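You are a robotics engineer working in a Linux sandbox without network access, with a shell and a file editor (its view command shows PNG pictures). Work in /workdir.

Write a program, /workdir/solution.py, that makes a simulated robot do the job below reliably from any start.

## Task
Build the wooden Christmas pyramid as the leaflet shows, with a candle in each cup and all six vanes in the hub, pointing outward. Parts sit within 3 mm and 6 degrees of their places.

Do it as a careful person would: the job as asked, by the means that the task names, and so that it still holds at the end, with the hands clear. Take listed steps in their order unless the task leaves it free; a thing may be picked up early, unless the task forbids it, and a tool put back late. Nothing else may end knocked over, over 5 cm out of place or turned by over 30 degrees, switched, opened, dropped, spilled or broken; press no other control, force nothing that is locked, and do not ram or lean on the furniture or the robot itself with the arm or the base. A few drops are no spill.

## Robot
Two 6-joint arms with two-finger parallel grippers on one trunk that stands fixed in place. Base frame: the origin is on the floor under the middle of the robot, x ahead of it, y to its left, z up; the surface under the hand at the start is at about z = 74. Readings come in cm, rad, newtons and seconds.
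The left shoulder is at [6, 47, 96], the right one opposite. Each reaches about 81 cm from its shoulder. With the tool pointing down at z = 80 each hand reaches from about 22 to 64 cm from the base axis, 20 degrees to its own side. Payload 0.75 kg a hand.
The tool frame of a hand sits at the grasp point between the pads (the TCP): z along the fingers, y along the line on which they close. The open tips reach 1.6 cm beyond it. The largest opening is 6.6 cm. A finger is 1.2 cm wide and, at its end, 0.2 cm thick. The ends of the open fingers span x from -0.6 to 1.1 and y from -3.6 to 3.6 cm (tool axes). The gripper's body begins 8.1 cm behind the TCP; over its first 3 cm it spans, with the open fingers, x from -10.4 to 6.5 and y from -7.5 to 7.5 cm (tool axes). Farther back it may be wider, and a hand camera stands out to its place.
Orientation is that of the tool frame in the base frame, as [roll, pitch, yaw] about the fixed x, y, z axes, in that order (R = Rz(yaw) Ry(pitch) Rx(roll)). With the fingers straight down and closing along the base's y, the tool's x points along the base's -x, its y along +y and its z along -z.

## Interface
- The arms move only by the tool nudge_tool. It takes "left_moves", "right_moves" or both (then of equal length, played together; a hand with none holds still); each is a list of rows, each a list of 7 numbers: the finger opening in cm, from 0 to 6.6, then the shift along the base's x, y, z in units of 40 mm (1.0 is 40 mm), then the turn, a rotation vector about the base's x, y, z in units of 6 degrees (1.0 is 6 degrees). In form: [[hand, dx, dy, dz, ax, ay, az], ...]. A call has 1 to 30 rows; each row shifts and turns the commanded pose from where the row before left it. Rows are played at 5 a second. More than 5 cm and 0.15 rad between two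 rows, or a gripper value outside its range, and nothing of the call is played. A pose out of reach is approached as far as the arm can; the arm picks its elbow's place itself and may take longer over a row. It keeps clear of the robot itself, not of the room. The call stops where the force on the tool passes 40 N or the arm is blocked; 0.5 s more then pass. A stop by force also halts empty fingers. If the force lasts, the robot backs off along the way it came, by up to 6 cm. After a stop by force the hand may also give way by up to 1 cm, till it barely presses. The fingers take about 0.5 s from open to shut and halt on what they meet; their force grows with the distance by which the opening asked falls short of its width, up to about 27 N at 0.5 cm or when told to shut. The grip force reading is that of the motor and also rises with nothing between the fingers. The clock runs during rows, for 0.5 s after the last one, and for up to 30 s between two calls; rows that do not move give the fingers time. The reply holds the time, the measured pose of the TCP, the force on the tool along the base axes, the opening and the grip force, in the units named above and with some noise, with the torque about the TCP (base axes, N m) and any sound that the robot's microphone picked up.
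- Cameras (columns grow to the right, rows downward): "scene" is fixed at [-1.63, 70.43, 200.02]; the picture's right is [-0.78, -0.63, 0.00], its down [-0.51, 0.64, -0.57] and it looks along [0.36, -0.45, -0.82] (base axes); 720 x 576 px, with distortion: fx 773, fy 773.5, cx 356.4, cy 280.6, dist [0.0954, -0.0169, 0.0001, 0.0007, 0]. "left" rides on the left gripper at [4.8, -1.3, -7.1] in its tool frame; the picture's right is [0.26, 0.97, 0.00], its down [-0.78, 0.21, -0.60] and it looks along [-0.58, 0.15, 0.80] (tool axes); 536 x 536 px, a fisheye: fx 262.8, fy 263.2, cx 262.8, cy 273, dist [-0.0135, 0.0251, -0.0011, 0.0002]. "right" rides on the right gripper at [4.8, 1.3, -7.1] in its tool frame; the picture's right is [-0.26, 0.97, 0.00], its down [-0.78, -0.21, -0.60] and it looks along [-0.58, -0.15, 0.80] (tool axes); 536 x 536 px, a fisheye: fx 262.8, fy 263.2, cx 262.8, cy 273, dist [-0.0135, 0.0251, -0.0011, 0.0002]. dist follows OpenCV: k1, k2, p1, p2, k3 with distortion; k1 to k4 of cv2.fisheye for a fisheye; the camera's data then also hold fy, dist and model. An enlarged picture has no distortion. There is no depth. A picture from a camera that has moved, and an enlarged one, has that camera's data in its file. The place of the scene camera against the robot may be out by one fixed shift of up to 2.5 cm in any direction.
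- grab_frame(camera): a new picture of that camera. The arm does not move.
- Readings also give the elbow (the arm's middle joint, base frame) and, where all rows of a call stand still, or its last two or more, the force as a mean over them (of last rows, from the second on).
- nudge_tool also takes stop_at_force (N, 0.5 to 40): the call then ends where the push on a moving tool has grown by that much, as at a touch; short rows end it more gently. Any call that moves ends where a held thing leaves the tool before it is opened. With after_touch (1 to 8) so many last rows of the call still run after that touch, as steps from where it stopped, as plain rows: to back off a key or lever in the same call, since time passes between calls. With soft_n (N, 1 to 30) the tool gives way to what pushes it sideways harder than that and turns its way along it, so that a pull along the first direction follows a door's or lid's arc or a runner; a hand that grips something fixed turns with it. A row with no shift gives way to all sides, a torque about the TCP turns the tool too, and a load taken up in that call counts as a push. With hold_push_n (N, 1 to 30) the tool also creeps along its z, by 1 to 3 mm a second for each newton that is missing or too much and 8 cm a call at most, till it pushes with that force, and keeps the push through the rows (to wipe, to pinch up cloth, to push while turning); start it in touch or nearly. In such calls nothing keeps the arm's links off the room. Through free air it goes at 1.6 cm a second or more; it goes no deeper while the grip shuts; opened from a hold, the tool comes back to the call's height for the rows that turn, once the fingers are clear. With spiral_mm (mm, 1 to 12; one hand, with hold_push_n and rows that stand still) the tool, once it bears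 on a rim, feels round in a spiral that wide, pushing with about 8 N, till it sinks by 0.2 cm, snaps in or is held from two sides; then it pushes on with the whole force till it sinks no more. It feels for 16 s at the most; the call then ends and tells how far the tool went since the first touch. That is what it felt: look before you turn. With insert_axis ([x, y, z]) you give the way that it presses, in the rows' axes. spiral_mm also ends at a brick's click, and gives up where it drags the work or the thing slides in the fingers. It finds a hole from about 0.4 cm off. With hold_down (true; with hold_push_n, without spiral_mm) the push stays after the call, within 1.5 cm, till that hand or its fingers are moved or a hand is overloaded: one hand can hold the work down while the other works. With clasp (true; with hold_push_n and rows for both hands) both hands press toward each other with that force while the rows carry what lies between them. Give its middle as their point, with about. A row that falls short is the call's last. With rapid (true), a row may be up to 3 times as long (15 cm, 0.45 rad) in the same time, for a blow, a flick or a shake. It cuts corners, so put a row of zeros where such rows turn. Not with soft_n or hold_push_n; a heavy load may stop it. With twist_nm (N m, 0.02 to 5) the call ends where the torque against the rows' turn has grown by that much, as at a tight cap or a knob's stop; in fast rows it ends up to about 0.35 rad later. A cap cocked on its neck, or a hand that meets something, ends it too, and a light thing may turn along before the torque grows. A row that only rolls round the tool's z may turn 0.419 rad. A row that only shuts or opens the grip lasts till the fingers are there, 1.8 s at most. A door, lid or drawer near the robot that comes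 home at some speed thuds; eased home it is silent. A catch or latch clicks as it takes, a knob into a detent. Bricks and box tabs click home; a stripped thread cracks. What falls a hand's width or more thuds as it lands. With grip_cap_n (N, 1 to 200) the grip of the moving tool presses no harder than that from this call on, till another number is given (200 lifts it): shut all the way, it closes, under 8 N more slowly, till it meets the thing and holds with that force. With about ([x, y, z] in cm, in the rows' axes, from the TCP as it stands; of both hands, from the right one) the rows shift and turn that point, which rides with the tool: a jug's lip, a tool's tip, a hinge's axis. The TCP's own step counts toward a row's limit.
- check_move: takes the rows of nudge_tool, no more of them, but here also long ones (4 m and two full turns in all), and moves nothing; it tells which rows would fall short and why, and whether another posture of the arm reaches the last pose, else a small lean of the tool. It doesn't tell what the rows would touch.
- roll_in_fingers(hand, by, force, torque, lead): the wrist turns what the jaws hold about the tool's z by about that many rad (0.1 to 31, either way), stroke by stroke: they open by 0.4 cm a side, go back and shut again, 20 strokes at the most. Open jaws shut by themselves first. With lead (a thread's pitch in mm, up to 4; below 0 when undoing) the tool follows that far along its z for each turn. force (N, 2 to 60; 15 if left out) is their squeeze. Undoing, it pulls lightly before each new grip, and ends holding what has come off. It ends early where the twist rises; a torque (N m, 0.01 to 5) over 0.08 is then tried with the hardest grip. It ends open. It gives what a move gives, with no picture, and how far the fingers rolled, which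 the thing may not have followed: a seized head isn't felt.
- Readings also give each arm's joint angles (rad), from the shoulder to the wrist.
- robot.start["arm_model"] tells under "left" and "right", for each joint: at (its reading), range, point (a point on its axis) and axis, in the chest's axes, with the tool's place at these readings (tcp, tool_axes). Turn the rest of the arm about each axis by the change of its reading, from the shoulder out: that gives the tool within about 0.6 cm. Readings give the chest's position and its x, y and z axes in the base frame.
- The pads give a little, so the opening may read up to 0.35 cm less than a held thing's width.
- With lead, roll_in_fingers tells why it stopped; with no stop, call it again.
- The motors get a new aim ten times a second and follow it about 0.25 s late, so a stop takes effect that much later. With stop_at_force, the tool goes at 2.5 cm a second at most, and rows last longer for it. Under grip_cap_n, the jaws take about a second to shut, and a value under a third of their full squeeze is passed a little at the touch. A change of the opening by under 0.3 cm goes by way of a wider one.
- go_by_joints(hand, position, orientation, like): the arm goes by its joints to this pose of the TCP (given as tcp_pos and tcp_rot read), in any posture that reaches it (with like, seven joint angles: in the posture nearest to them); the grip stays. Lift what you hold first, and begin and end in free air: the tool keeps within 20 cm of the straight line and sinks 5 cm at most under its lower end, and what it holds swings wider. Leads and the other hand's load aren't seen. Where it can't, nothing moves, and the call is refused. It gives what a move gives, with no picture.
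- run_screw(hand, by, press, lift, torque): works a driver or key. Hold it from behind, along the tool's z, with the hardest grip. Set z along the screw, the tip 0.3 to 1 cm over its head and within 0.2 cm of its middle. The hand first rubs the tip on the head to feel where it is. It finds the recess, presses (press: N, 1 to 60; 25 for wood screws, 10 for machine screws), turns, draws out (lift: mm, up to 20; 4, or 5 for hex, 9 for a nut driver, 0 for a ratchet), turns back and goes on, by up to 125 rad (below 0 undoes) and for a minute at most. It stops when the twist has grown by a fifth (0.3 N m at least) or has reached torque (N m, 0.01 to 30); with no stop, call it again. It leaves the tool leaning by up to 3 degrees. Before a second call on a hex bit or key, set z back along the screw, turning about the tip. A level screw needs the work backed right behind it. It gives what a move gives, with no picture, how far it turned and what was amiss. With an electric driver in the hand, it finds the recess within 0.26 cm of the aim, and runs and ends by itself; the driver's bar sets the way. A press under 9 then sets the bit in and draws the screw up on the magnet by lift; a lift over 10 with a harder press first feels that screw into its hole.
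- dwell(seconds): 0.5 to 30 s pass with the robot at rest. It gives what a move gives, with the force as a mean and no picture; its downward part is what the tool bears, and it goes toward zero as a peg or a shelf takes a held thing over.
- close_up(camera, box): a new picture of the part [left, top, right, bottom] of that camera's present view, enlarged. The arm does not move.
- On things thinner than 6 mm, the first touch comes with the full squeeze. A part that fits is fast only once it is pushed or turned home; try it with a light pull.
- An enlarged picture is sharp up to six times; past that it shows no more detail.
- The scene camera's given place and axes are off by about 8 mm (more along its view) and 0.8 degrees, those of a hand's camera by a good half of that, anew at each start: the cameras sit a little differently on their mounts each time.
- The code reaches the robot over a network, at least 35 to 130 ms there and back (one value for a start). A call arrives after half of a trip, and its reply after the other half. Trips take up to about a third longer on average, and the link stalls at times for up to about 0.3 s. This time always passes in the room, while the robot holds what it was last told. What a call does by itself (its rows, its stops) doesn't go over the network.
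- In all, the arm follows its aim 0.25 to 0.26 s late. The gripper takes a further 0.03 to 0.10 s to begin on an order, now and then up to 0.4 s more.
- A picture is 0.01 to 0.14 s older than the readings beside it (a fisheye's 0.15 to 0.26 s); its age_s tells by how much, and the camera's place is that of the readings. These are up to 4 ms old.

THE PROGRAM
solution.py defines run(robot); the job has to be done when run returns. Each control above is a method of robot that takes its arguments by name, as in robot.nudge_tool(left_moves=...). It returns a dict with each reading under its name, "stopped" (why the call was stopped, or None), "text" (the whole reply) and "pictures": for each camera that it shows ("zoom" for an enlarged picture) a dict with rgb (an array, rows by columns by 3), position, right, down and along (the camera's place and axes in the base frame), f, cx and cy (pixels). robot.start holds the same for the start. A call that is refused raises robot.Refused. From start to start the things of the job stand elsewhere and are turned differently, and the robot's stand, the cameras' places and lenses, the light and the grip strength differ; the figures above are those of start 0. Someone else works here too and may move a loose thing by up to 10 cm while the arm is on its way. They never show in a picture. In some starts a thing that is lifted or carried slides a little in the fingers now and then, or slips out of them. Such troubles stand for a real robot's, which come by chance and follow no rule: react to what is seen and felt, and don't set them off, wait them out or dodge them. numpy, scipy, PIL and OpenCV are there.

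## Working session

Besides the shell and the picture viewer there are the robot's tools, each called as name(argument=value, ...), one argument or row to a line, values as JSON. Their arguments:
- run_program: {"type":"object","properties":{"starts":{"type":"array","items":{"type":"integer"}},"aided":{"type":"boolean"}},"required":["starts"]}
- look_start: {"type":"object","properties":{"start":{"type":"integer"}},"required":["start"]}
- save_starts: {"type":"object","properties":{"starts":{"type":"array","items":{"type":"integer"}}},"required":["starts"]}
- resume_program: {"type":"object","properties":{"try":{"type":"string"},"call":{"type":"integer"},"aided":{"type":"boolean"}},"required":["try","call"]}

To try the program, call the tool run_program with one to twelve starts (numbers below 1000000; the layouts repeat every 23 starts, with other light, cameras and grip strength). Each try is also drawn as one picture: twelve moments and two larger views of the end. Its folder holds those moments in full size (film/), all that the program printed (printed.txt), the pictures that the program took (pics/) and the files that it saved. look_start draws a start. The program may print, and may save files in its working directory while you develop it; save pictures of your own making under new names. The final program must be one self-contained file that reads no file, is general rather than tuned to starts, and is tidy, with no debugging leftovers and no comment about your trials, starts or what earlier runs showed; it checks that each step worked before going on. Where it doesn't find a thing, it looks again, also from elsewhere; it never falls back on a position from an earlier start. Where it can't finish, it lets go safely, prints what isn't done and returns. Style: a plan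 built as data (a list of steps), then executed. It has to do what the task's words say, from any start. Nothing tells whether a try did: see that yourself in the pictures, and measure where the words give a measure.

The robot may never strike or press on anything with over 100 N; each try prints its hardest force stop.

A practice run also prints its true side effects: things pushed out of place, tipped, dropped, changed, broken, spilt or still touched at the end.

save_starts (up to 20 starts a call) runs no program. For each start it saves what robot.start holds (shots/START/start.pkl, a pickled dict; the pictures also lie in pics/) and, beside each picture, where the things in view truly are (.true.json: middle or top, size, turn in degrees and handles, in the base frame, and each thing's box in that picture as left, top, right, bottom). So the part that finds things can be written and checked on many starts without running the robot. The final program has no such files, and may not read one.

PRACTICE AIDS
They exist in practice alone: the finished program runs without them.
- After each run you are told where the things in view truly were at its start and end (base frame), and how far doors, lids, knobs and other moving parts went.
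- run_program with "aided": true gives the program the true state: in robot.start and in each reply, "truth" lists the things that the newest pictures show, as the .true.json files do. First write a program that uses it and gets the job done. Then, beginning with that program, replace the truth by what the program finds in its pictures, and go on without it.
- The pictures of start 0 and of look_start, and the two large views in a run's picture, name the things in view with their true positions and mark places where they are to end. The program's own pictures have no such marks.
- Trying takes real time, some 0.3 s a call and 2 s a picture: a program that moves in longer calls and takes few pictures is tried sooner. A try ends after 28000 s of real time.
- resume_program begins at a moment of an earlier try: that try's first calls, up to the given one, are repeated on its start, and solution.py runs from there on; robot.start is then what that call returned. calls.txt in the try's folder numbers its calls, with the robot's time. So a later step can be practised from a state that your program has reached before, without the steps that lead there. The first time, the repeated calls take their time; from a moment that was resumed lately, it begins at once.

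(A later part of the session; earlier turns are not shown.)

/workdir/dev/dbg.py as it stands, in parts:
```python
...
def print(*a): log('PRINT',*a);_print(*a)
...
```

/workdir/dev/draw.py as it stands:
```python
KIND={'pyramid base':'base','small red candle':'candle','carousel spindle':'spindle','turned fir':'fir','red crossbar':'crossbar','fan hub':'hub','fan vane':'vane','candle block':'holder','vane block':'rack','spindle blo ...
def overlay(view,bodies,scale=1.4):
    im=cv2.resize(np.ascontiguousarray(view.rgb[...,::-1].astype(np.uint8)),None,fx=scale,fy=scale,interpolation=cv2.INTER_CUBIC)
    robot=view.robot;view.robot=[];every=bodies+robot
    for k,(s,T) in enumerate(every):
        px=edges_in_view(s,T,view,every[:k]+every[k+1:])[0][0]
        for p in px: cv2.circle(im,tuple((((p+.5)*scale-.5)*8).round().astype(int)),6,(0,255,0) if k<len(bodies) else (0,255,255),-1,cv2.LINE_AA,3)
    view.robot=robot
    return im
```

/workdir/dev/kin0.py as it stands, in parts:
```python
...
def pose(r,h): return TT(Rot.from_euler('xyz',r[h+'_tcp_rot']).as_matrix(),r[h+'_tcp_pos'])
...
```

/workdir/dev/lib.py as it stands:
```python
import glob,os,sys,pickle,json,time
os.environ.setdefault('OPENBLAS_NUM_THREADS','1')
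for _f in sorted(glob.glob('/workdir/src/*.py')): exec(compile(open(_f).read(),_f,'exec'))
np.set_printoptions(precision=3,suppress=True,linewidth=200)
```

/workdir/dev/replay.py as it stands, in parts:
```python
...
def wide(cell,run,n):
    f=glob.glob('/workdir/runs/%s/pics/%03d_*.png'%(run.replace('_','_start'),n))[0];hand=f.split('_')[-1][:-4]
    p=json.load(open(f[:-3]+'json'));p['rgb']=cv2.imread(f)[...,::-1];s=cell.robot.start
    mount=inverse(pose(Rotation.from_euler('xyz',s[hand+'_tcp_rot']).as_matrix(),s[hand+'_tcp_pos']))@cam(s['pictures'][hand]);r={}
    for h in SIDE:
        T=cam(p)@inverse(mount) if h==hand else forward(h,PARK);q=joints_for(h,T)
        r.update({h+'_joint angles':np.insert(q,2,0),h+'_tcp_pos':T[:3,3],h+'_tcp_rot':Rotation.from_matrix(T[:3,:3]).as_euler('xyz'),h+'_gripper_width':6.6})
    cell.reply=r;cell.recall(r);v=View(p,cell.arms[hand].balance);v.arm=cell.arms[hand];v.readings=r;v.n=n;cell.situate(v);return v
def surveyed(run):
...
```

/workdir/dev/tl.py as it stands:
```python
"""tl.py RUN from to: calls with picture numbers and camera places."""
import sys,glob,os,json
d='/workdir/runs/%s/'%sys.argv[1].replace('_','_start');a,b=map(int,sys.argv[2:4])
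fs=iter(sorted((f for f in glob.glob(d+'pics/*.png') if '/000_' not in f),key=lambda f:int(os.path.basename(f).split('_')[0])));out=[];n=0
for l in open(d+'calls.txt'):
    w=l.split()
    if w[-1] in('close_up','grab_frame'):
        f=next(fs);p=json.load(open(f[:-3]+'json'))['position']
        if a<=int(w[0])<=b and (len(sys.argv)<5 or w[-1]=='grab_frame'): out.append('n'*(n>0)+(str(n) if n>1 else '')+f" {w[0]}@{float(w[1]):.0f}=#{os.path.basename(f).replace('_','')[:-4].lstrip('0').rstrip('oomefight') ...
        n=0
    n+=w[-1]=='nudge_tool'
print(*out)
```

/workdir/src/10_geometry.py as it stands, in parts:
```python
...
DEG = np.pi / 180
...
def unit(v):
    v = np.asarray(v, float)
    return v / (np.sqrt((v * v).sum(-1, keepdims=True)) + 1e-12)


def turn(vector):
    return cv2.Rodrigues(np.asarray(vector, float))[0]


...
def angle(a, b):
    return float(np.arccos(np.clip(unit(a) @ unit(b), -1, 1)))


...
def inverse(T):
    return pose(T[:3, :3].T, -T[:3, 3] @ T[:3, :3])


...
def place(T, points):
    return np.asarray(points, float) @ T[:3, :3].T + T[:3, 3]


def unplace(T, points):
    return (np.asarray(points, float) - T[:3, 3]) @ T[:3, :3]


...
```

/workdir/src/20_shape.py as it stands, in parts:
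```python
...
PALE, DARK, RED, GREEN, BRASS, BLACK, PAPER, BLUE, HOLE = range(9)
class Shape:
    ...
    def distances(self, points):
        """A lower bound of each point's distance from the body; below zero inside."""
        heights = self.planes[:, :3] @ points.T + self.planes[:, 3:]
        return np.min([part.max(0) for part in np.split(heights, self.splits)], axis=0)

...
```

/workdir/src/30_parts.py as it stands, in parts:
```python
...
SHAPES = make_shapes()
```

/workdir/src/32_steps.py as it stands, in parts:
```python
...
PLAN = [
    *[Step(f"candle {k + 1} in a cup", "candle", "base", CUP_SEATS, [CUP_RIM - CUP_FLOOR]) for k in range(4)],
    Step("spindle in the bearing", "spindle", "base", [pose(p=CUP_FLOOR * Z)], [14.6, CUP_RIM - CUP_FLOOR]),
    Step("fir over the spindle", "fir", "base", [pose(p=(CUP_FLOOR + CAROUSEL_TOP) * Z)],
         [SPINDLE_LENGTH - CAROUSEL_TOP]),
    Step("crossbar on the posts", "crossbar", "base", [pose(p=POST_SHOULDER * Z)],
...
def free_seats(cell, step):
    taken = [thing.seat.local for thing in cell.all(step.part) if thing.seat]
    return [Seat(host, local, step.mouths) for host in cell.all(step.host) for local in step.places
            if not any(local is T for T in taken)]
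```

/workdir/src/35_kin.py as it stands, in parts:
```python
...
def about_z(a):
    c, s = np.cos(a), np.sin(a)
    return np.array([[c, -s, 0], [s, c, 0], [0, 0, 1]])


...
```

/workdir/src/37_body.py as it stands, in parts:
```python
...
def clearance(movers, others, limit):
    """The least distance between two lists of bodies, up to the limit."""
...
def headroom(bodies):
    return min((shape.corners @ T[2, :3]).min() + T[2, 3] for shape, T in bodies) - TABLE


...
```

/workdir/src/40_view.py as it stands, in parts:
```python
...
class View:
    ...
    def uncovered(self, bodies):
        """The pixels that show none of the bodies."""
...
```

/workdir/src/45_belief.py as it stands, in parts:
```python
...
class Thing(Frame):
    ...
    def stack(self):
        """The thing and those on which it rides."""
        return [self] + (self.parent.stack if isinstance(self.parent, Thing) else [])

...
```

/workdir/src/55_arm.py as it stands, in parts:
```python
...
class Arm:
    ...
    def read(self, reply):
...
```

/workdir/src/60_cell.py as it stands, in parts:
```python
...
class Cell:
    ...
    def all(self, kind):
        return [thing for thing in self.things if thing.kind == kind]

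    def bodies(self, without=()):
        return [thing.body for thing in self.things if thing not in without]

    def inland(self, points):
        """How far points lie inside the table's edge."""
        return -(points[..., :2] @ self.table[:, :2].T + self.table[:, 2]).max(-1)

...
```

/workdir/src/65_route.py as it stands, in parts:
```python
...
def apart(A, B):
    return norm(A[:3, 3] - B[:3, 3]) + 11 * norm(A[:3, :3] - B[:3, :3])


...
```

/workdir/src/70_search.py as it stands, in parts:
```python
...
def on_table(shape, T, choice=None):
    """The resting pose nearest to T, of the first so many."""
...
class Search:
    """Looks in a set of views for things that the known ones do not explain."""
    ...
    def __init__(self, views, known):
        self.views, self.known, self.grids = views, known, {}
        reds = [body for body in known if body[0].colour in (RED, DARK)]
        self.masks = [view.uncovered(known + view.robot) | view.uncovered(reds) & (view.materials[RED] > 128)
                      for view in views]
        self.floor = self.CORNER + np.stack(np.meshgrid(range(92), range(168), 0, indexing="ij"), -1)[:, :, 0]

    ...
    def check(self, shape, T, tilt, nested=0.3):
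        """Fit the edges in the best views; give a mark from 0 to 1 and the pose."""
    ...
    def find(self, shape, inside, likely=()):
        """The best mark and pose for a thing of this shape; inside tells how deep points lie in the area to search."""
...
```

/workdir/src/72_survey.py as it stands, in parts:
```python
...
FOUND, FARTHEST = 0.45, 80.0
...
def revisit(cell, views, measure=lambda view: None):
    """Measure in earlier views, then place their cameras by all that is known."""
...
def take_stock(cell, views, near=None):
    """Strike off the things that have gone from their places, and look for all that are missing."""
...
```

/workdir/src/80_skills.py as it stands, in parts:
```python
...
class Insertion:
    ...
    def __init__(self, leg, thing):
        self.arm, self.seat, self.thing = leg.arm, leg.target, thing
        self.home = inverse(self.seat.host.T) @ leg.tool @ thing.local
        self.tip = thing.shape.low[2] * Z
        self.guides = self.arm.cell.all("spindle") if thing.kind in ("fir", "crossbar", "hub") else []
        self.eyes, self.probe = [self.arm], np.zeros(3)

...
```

```bash
cd /workdir; cat > dev/synth.py <<'EOF'
"""Paint parts that have come to rest on other things into real pictures and see whether the search finds them."""
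import sys;ARGS=sys.argv[1:]
exec(open('/workdir/dev/replay.py').read());import copy
run='053_512';cell,V=surveyed(run)
for st in PLAN[:4]:
    t=next(t for t in cell.all('candle') if not t.seat);s=free_seats(cell,st)[0];t.parent,t.local,t.seat=s.host,s.local,s
sp=cell.all('spindle')[0];sp.handled=True;sp.found=False
SETS=[[wide(cell,run,n) for n in ns] for ns in [(318,322,326,331),(375,378,381,386),(430,434,438,442),(484,487,490,494),(538,543,547,551),(594,597,601,605)]]
for S in SETS: take_stock(cell,S,np.array([60,42,75.]))
for S in SETS: revisit(cell,S)
RGB={PALE:(205,160,105),RED:(150,42,42),GREEN:(55,105,58),DARK:(105,72,58)}
def rays(v):
    u=(np.stack(np.meshgrid(np.arange(v.size[0]),np.arange(v.size[1])),-1)-v.centre)/v.focal;r=norm(u,axis=-1,keepdims=True)+1e-9;a=r
    for _ in range(5): a=r/np.polyval([*v.dist[3::-1],1],np.minimum(a*a,2.5))
    return np.concatenate([u/r*np.sin(a),np.cos(a)],-1)
RAYS=rays(V[0])
def cast(shape,T,eye,D):
    e=unplace(T,eye);d=D@T[:3,:3];depth=np.full(len(D),1e9);N=np.zeros((len(D),3))
    for P in shape.solids:
        rate=d@P[:,:3].T+1e-12;cut=(-P[:,:3]@e-P[:,3])/rate;en=np.where(rate<0,cut,0);k=en.argmax(1);en=en.max(1)
        hit=(en<np.where(rate>0,cut,1e8).min(1))&(en<depth);depth[hit]=en[hit];N[hit]=P[k[hit],:3]@T[:3,:3].T
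    return depth,N
def paint(v,shape,T,rng):
    w=copy.copy(v);w.__dict__.pop('materials',None);m=~v.uncovered([(shape,T)]);D=RAYS[m]@v.T[:3,:3].T;eye=v.T[:3,3]+rng.normal(0,.06,3)
    if not m.any(): return w
    depth,N=cast(shape,T,eye,D);front=np.min([cast(*b,eye,D)[0] for b in cell.bodies()+v.robot[:2]],0)
    a=np.zeros(m.shape,np.float32);a[m]=depth<np.minimum(front,1e8);c=np.zeros_like(v.rgb)
    c[m]=np.array(RGB[shape.colour])*(.75+.3*N@unit([-.3,.3,1]))[:,None]*a[m][:,None]*v.arm.balance
    w.rgb=v.rgb*(1-cv2.GaussianBlur(a,(0,0),1.))[...,None]+cv2.GaussianBlur(c,(0,0),1.);return w
def rested(shape,rng):
    hosts=[t for t in cell.things if t.kind in('stand','crossbar','fir','base','holder')];B=cell.bodies()
    while 1:
        h=hosts[rng.integers(len(hosts))];p=place(h.T,h.shape.cloud[rng.integers(len(h.shape.cloud))])+rng.normal(0,1.5,3)
        if norm(p[:2]-[54,42])>24: continue
        R=Rotation.from_quat(rng.normal(size=4)).as_matrix() if rng.random()<.5 else turn(rng.normal(0,.3,3))@about_z(rng.uniform(0,7));p[2]=83
        def at(R,p): return pose(R,p-R@shape.centre)
        def ok(T): return headroom([(shape,T)])>0 and clearance([(shape,T)],B,.1)>0.0
        if not ok(at(R,p)): continue
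        for s in np.geomspace(.5,.04,900):
            q=p+rng.normal(0,s,3)*[.4,.4,1];q[2]=p[2]-abs(q[2]-p[2]);Q=turn(rng.normal(0,s/4,3))@R
            if ok(at(Q,q)): R,p=Q,q
        T=at(R,p)
        if p[2]<79.5 and apart(T,on_table(shape,T))>2: return T
rng=np.random.default_rng(int(ARGS[0]));n=int(ARGS[1]);fails=[]
for kind in ARGS[2:]:
    shape=SHAPES[kind];out=[];t0=time.time()
    for i in range(n):
        T=rested(shape,rng);mid=place(T,shape.middle);res=''
        def inside(P): return np.min([cell.inland(P),FARTHEST-P[...,0],23-norm((P-mid-[4,3,0])[...,:2],axis=-1)],0)
        for j in range(3):
            views=[paint(v,shape,T,rng) for v in SETS[(i+j)%len(SETS)]];Sx=Search(views,cell.bodies())
            mark,F=Sx.find(shape,inside)
            good=F is not None and shape.distances(place(inverse(T)@F,shape.cloud)).max()<.7
            res+=('+' if good else 'W') if mark>FOUND else '-'
            if res[-1]=='+': break
        if res[-1]!='+':
            res+='(true %.2f tilt %.0f at %s)'%(Sx.check(shape,T,.1)[0],angle(T[:3,2],Z)/DEG,mid.round());fails.append(np.hstack([cv2.resize(v.rgb[...,::-1],(400,400)) for v in views]))
        out.append(res)
    print(kind,'%.0fs'%(time.time()-t0),*out,flush=True)
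cv2.imwrite('/workdir/synth%s.png'%ARGS[0],np.vstack(fails[:3]+[np.hstack([cv2.resize(v.rgb[...,::-1],(400,400)) for v in views])]))
EOF
(timeout 500 python3 dev/synth.py 1 14 spindle crossbar candle > /tmp/s1.txt 2>&1 &) ; timeout 500 python3 dev/synth.py 2 14 fir hub vane > /tmp/s2.txt 2>&1; while pgrep -f dev/synth.py\ 1 >/dev/null && [ $((i+=1)) -lt 60 ]; do sleep 2; done; cat /tmp/s1.txt /tmp/s2.txt
```

```text
spindle 24s + + + + -+ + + + + + + + + +
crossbar 19s + + + + + + + + + + + + WW+ +
candle 9s + + + + + + + + + + + WW+ + +
[ WARN:0@74.799] global loadsave.cpp:1063 imwrite_ Unsupported depth image for selected encoder is fallbacked to CV_8U.
fir 37s WW+ + + + + + + ---(true 0.80 tilt 101 at [56. 17. 78.]) + + + + + +
hub 33s + + + + + + + -W+ + + + + + WWW(true 0.68 tilt 36 at [68. 42. 79.])
vane 111s + + + + + -W-(true 0.77 tilt 91 at [52. 19. 78.]) + + W+ + + --W(true 0.68 tilt 149 at [31. 34. 77.]) WW-(true 0.78 tilt 28 at [30. 44. 76.]) +
[ WARN:0@204.290] global loadsave.cpp:1063 imwrite_ Unsupported depth image for selected encoder is fallbacked to CV_8U.
```

save_starts(
  starts=[500,501,502,503,504,505,506,507,508,509,510,513,514,515,516,517,518,519,521,522],
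)

```text
shots/500: start.pkl, pics/000_scene.true.json, pics/000_right.true.json, pics/000_left.true.json
shots/501: start.pkl, pics/000_scene.true.json, pics/000_right.true.json, pics/000_left.true.json
shots/502: start.pkl, pics/000_scene.true.json, pics/000_right.true.json, pics/000_left.true.json
shots/503: start.pkl, pics/000_scene.true.json, pics/000_right.true.json, pics/000_left.true.json
shots/504: start.pkl, pics/000_scene.true.json, pics/000_right.true.json, pics/000_left.true.json
shots/505: start.pkl, pics/000_scene.true.json, pics/000_right.true.json, pics/000_left.true.json
shots/506: start.pkl, pics/000_scene.true.json, pics/000_right.true.json, pics/000_left.true.json
shots/507: start.pkl, pics/000_scene.true.json, pics/000_right.true.json, pics/000_left.true.json
shots/508: start.pkl, pics/000_scene.true.json, pics/000_right.true.json, pics/000_left.true.json
shots/509: start.pkl, pics/000_scene.true.json, pics/000_right.true.json, pics/000_left.true.json
shots/510: start.pkl, pics/000_scene.true.json, pics/000_right.true.json, pics/000_left.true.json
shots/513: start.pkl, pics/000_scene.true.json, pics/000_right.true.json, pics/000_left.true.json
shots/514: start.pkl, pics/000_scene.true.json, pics/000_right.true.json, pics/000_left.true.json
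shots/515: start.pkl, pics/000_scene.true.json, pics/000_right.true.json, pics/000_left.true.json
shots/516: start.pkl, pics/000_scene.true.json, pics/000_right.true.json, pics/000_left.true.json
shots/517: start.pkl, pics/000_scene.true.json, pics/000_right.true.json, pics/000_left.true.json
shots/518: start.pkl, pics/000_scene.true.json, pics/000_right.true.json, pics/000_left.true.json
shots/519: start.pkl, pics/000_scene.true.json, pics/000_right.true.json, pics/000_left.true.json
shots/521: start.pkl, pics/000_scene.true.json, pics/000_right.true.json, pics/000_left.true.json
shots/522: start.pkl, pics/000_scene.true.json, pics/000_right.true.json, pics/000_left.true.json
```

View /workdir/synth2.png

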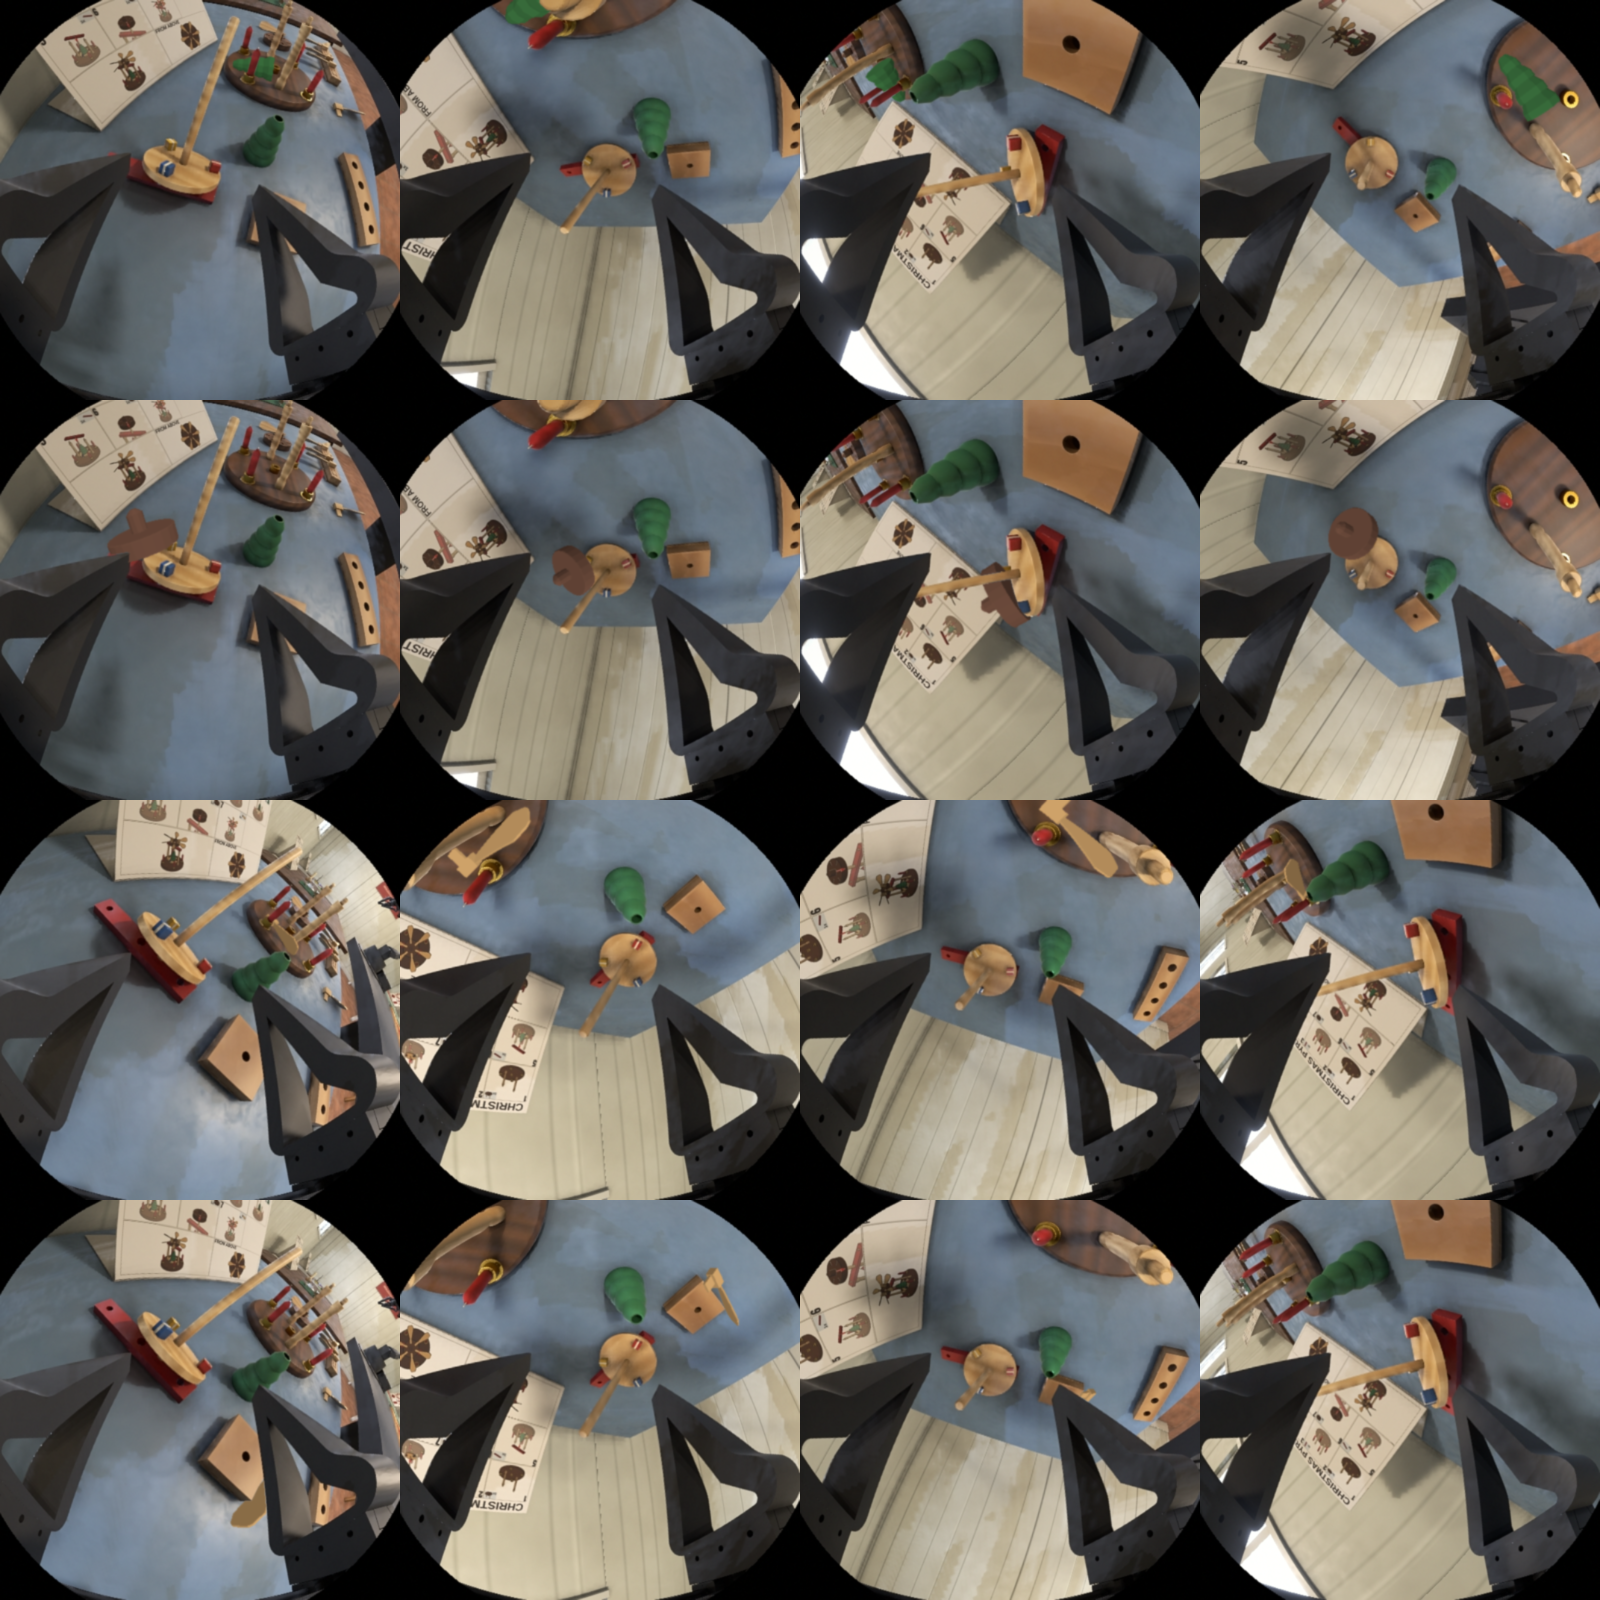

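save_starts(
  starts=[463,520,534],
)

```text
shots/463: start.pkl, pics/000_scene.true.json, pics/000_right.true.json, pics/000_left.true.json
shots/520: start.pkl, pics/000_scene.true.json, pics/000_right.true.json, pics/000_left.true.json
shots/534: start.pkl, pics/000_scene.true.json, pics/000_right.true.json, pics/000_left.true.json
```

```bash
cd /workdir; python3 dev/tl.py 050_463 320 560 w; python3 dev/tl.py 050_463 40 330 w
```

```text
 325@502=#364l(52,64,107) n 346@533=#386l(47,12,121)  348@534=#388r(20,-46,109) n3 353@560=#394r(31,8,96) n 356@568=#397r(54,-17,92) n2 360@578=#401r(43,7,109) n2 364@590=#406r(60,-18,88) n 373@610=#415l(47,12,121)  375@612=#417r(20,-46,110) n3 380@635=#423r(36,-4,102) n2 384@645=#427r(57,-14,94) n 387@652=#430r(33,14,102) n2 391@664=#435r(61,-22,88) n 399@683=#443l(47,12,121)  401@685=#445r(19,-46,109) n3 406@710=#451r(42,1,106) n2 410@720=#455r(62,-19,93) n2 414@732=#459r(33,13,98) n 417@740=#463r(53,-21,88) n 425@759=#471l(47,12,121)  427@760=#473r(19,-46,110) n3 432@784=#479r(38,5,104) n2 436@794=#483r(60,-20,94) n 439@800=#486r(30,-1,92) n2 443@814=#490r(61,-16,91) n 452@834=#500l(47,12,121)  454@835=#502r(19,-46,109) n3 459@860=#507r(32,9,100) n 462@868=#510r(64,-14,97) n 465@876=#514r(30,14,96) n2 469@886=#518r(50,-23,83) n 477@905=#526l(47,12,121)  479@906=#528r(20,-46,109) n3 484@931=#534r(31,5,99) n 487@937=#537r(55,-17,93) n2 491@947=#541r(29,12,99) n2 495@957=#545r(61,-15,91) n 504@978=#555l(47,12,121)  506@980=#557r(19,-46,109) n4 512@1006=#563r(40,-3,104) n 515@1012=#566r(60,-18,93) n2 519@1023=#570r(35,13,100) n 522@1028=#574r(29,12,94) n 530@1047=#582l(47,12,121)  532@1048=#584r(20,-46,110) n4 538@1077=#590r(46,2,107) n 541@1084=#594r(56,-17,85) n 544@1091=#597r(27,4,90) n2 548@1104=#601r(60,-16,89) n 557@1126=#610l(47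,12,121)  559@1127=#612r(19,-46,109)
n 40@67=#50r(29,-37,109)  46@104=#58l(44,12,97)  69@145=#86l(41,57,95)  86@169=#106l(64,28,99)  120@224=#145l(42,38,100) n2 135@248=#161l(42,1,92)  154@278=#182r(32,1,94)  171@300=#201r(50,-5,96)  210@352=#243l(33,36,101)  227@372=#261l(46,21,102)  261@419=#297l(33,40,101)  277@438=#314l(42,10,102)  325@502=#364l(52,64,107)
```

```bash
cd /workdir; ls; md5sum solution.py bak/solution_051.py; ls src; wc -l src/*; diff -r src bak/src_l
```

```text
a.png
all23.txt
b.sh
bak
build.py
dev
ends_049_050.png
lay.py
lg.sh
m.png
m0.jpg
m0.png
m1.jpg
m1.png
mont.py
pics
raw.py
rg.sh
runs
sh.py
shots
solution.py
src
start0
sur.sh
synth1.png
synth2.png
99f6a8cced1318029f686332112eb848  solution.py
99f6a8cced1318029f686332112eb848  bak/solution_051.py
00_head.py
10_geometry.py
20_shape.py
30_parts.py
32_steps.py
35_kin.py
37_body.py
40_view.py
45_belief.py
55_arm.py
60_cell.py
65_route.py
70_search.py
72_survey.py
74_grips.py
76_transfer.py
78_look.py
80_skills.py
85_shove.py
90_run.py
    21 src/00_head.py
    89 src/10_geometry.py
   180 src/20_shape.py
    64 src/30_parts.py
    40 src/32_steps.py
    75 src/35_kin.py
    81 src/37_body.py
   127 src/40_view.py
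   192 src/45_belief.py
   140 src/55_arm.py
    99 src/60_cell.py
   100 src/65_route.py
   175 src/70_search.py
   115 src/72_survey.py
    76 src/74_grips.py
   162 src/76_transfer.py
   147 src/78_look.py
   295 src/80_skills.py
   169 src/85_shove.py
   156 src/90_run.py
  2503 total
diff -r src/20_shape.py bak/src_l/20_shape.py
109,113d108
<     def centre(self):
<         """The centre of mass."""
<         return np.average([h.mean(0) for h in self.hulls], axis=0, weights=[ConvexHull(h).volume for h in self.hulls])
< 
<     @cached_property
118c113,116
<         faces, found = ConvexHull(self.corners).equations, {}
---
>         weights = [ConvexHull(h).volume for h in self.hulls]
>         centre = np.average([h.mean(0) for h in self.hulls], axis=0, weights=weights)
>         faces = ConvexHull(self.corners).equations
>         found = {}
120,121c118,119
<             height = -offset - self.centre @ down
<             if (faces[:, :3] @ (self.centre + height * np.array(down)) + faces[:, 3]).max() < 1e-6:
---
>             height = -offset - centre @ down
>             if (faces[:, :3] @ (centre + height * np.array(down)) + faces[:, 3]).max() < 1e-6:
diff -r src/70_search.py bak/src_l/70_search.py
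98c98
<         def distinct(R, centres, scores, count):
---
>         def distinct(R, middles, scores, count):
100c100
<             keys, kept = np.c_[centres[:, :2] / 3, R[:, :, 2] if shape.round else R[:, :, 0]], []
---
>             keys, kept = np.c_[middles[:, :2] / 3, R[:, :, 2] if shape.round else R[:, :, 0]], []
106,107c106,107
<         def judged(R, centres):
<             return self.scores(shape, R, centres - R @ shape.centre) - 0.1 * tilt * (centres[:, 2] - level)
---
>         def judged(R, middles):
>             return self.scores(shape, R, middles - R @ shape.middle) - 0.1 * tilt * (middles[:, 2] - level)
114,118c114,118
<         centres = seeds[RANDOM.integers(len(seeds), size=count)] + (R @ (shape.centre - hits)[..., None])[..., 0]
<         centres[:, 2] = rests[:, 2, :3] @ shape.centre + rests[:, 2, 3] + RANDOM.uniform(0, 4 * tilt, count)
<         level = centres[:, 2].mean()
<         best = distinct(R, centres, judged(R, centres), 40)
<         R, centres = R[best], centres[best]
---
>         middles = seeds[RANDOM.integers(len(seeds), size=count)] + (R @ (shape.middle - hits)[..., None])[..., 0]
>         middles[:, 2] = rests[:, 2, :3] @ shape.middle + rests[:, 2, 3] + RANDOM.uniform(0, 4 * tilt, count)
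>         level = middles[:, 2].mean()
>         best = distinct(R, middles, judged(R, middles), 40)
>         R, middles = R[best], middles[best]
122,123c122,123
<             centres = centres.repeat(20, 0) + RANDOM.normal(0, size * [1, 1, tilt] * (0.4 + shape.radius / 12))
<             scores = judged(R, centres)
---
>             middles = middles.repeat(20, 0) + RANDOM.normal(0, size * [1, 1, tilt] * (0.4 + shape.radius / 12))
>             scores = judged(R, middles)
125,127c125,127
<             R, centres, scores = R[best], centres[best], scores[best]
<         best = distinct(R, centres, scores, 7)
<         return [pose(R[k], centres[k] - R[k] @ shape.centre) for k in best if scores[k] > 0.1]
---
>             R, middles, scores = R[best], middles[best], scores[best]
>         best = distinct(R, middles, scores, 7)
>         return [pose(R[k], middles[k] - R[k] @ shape.middle) for k in best if scores[k] > 0.1]
```

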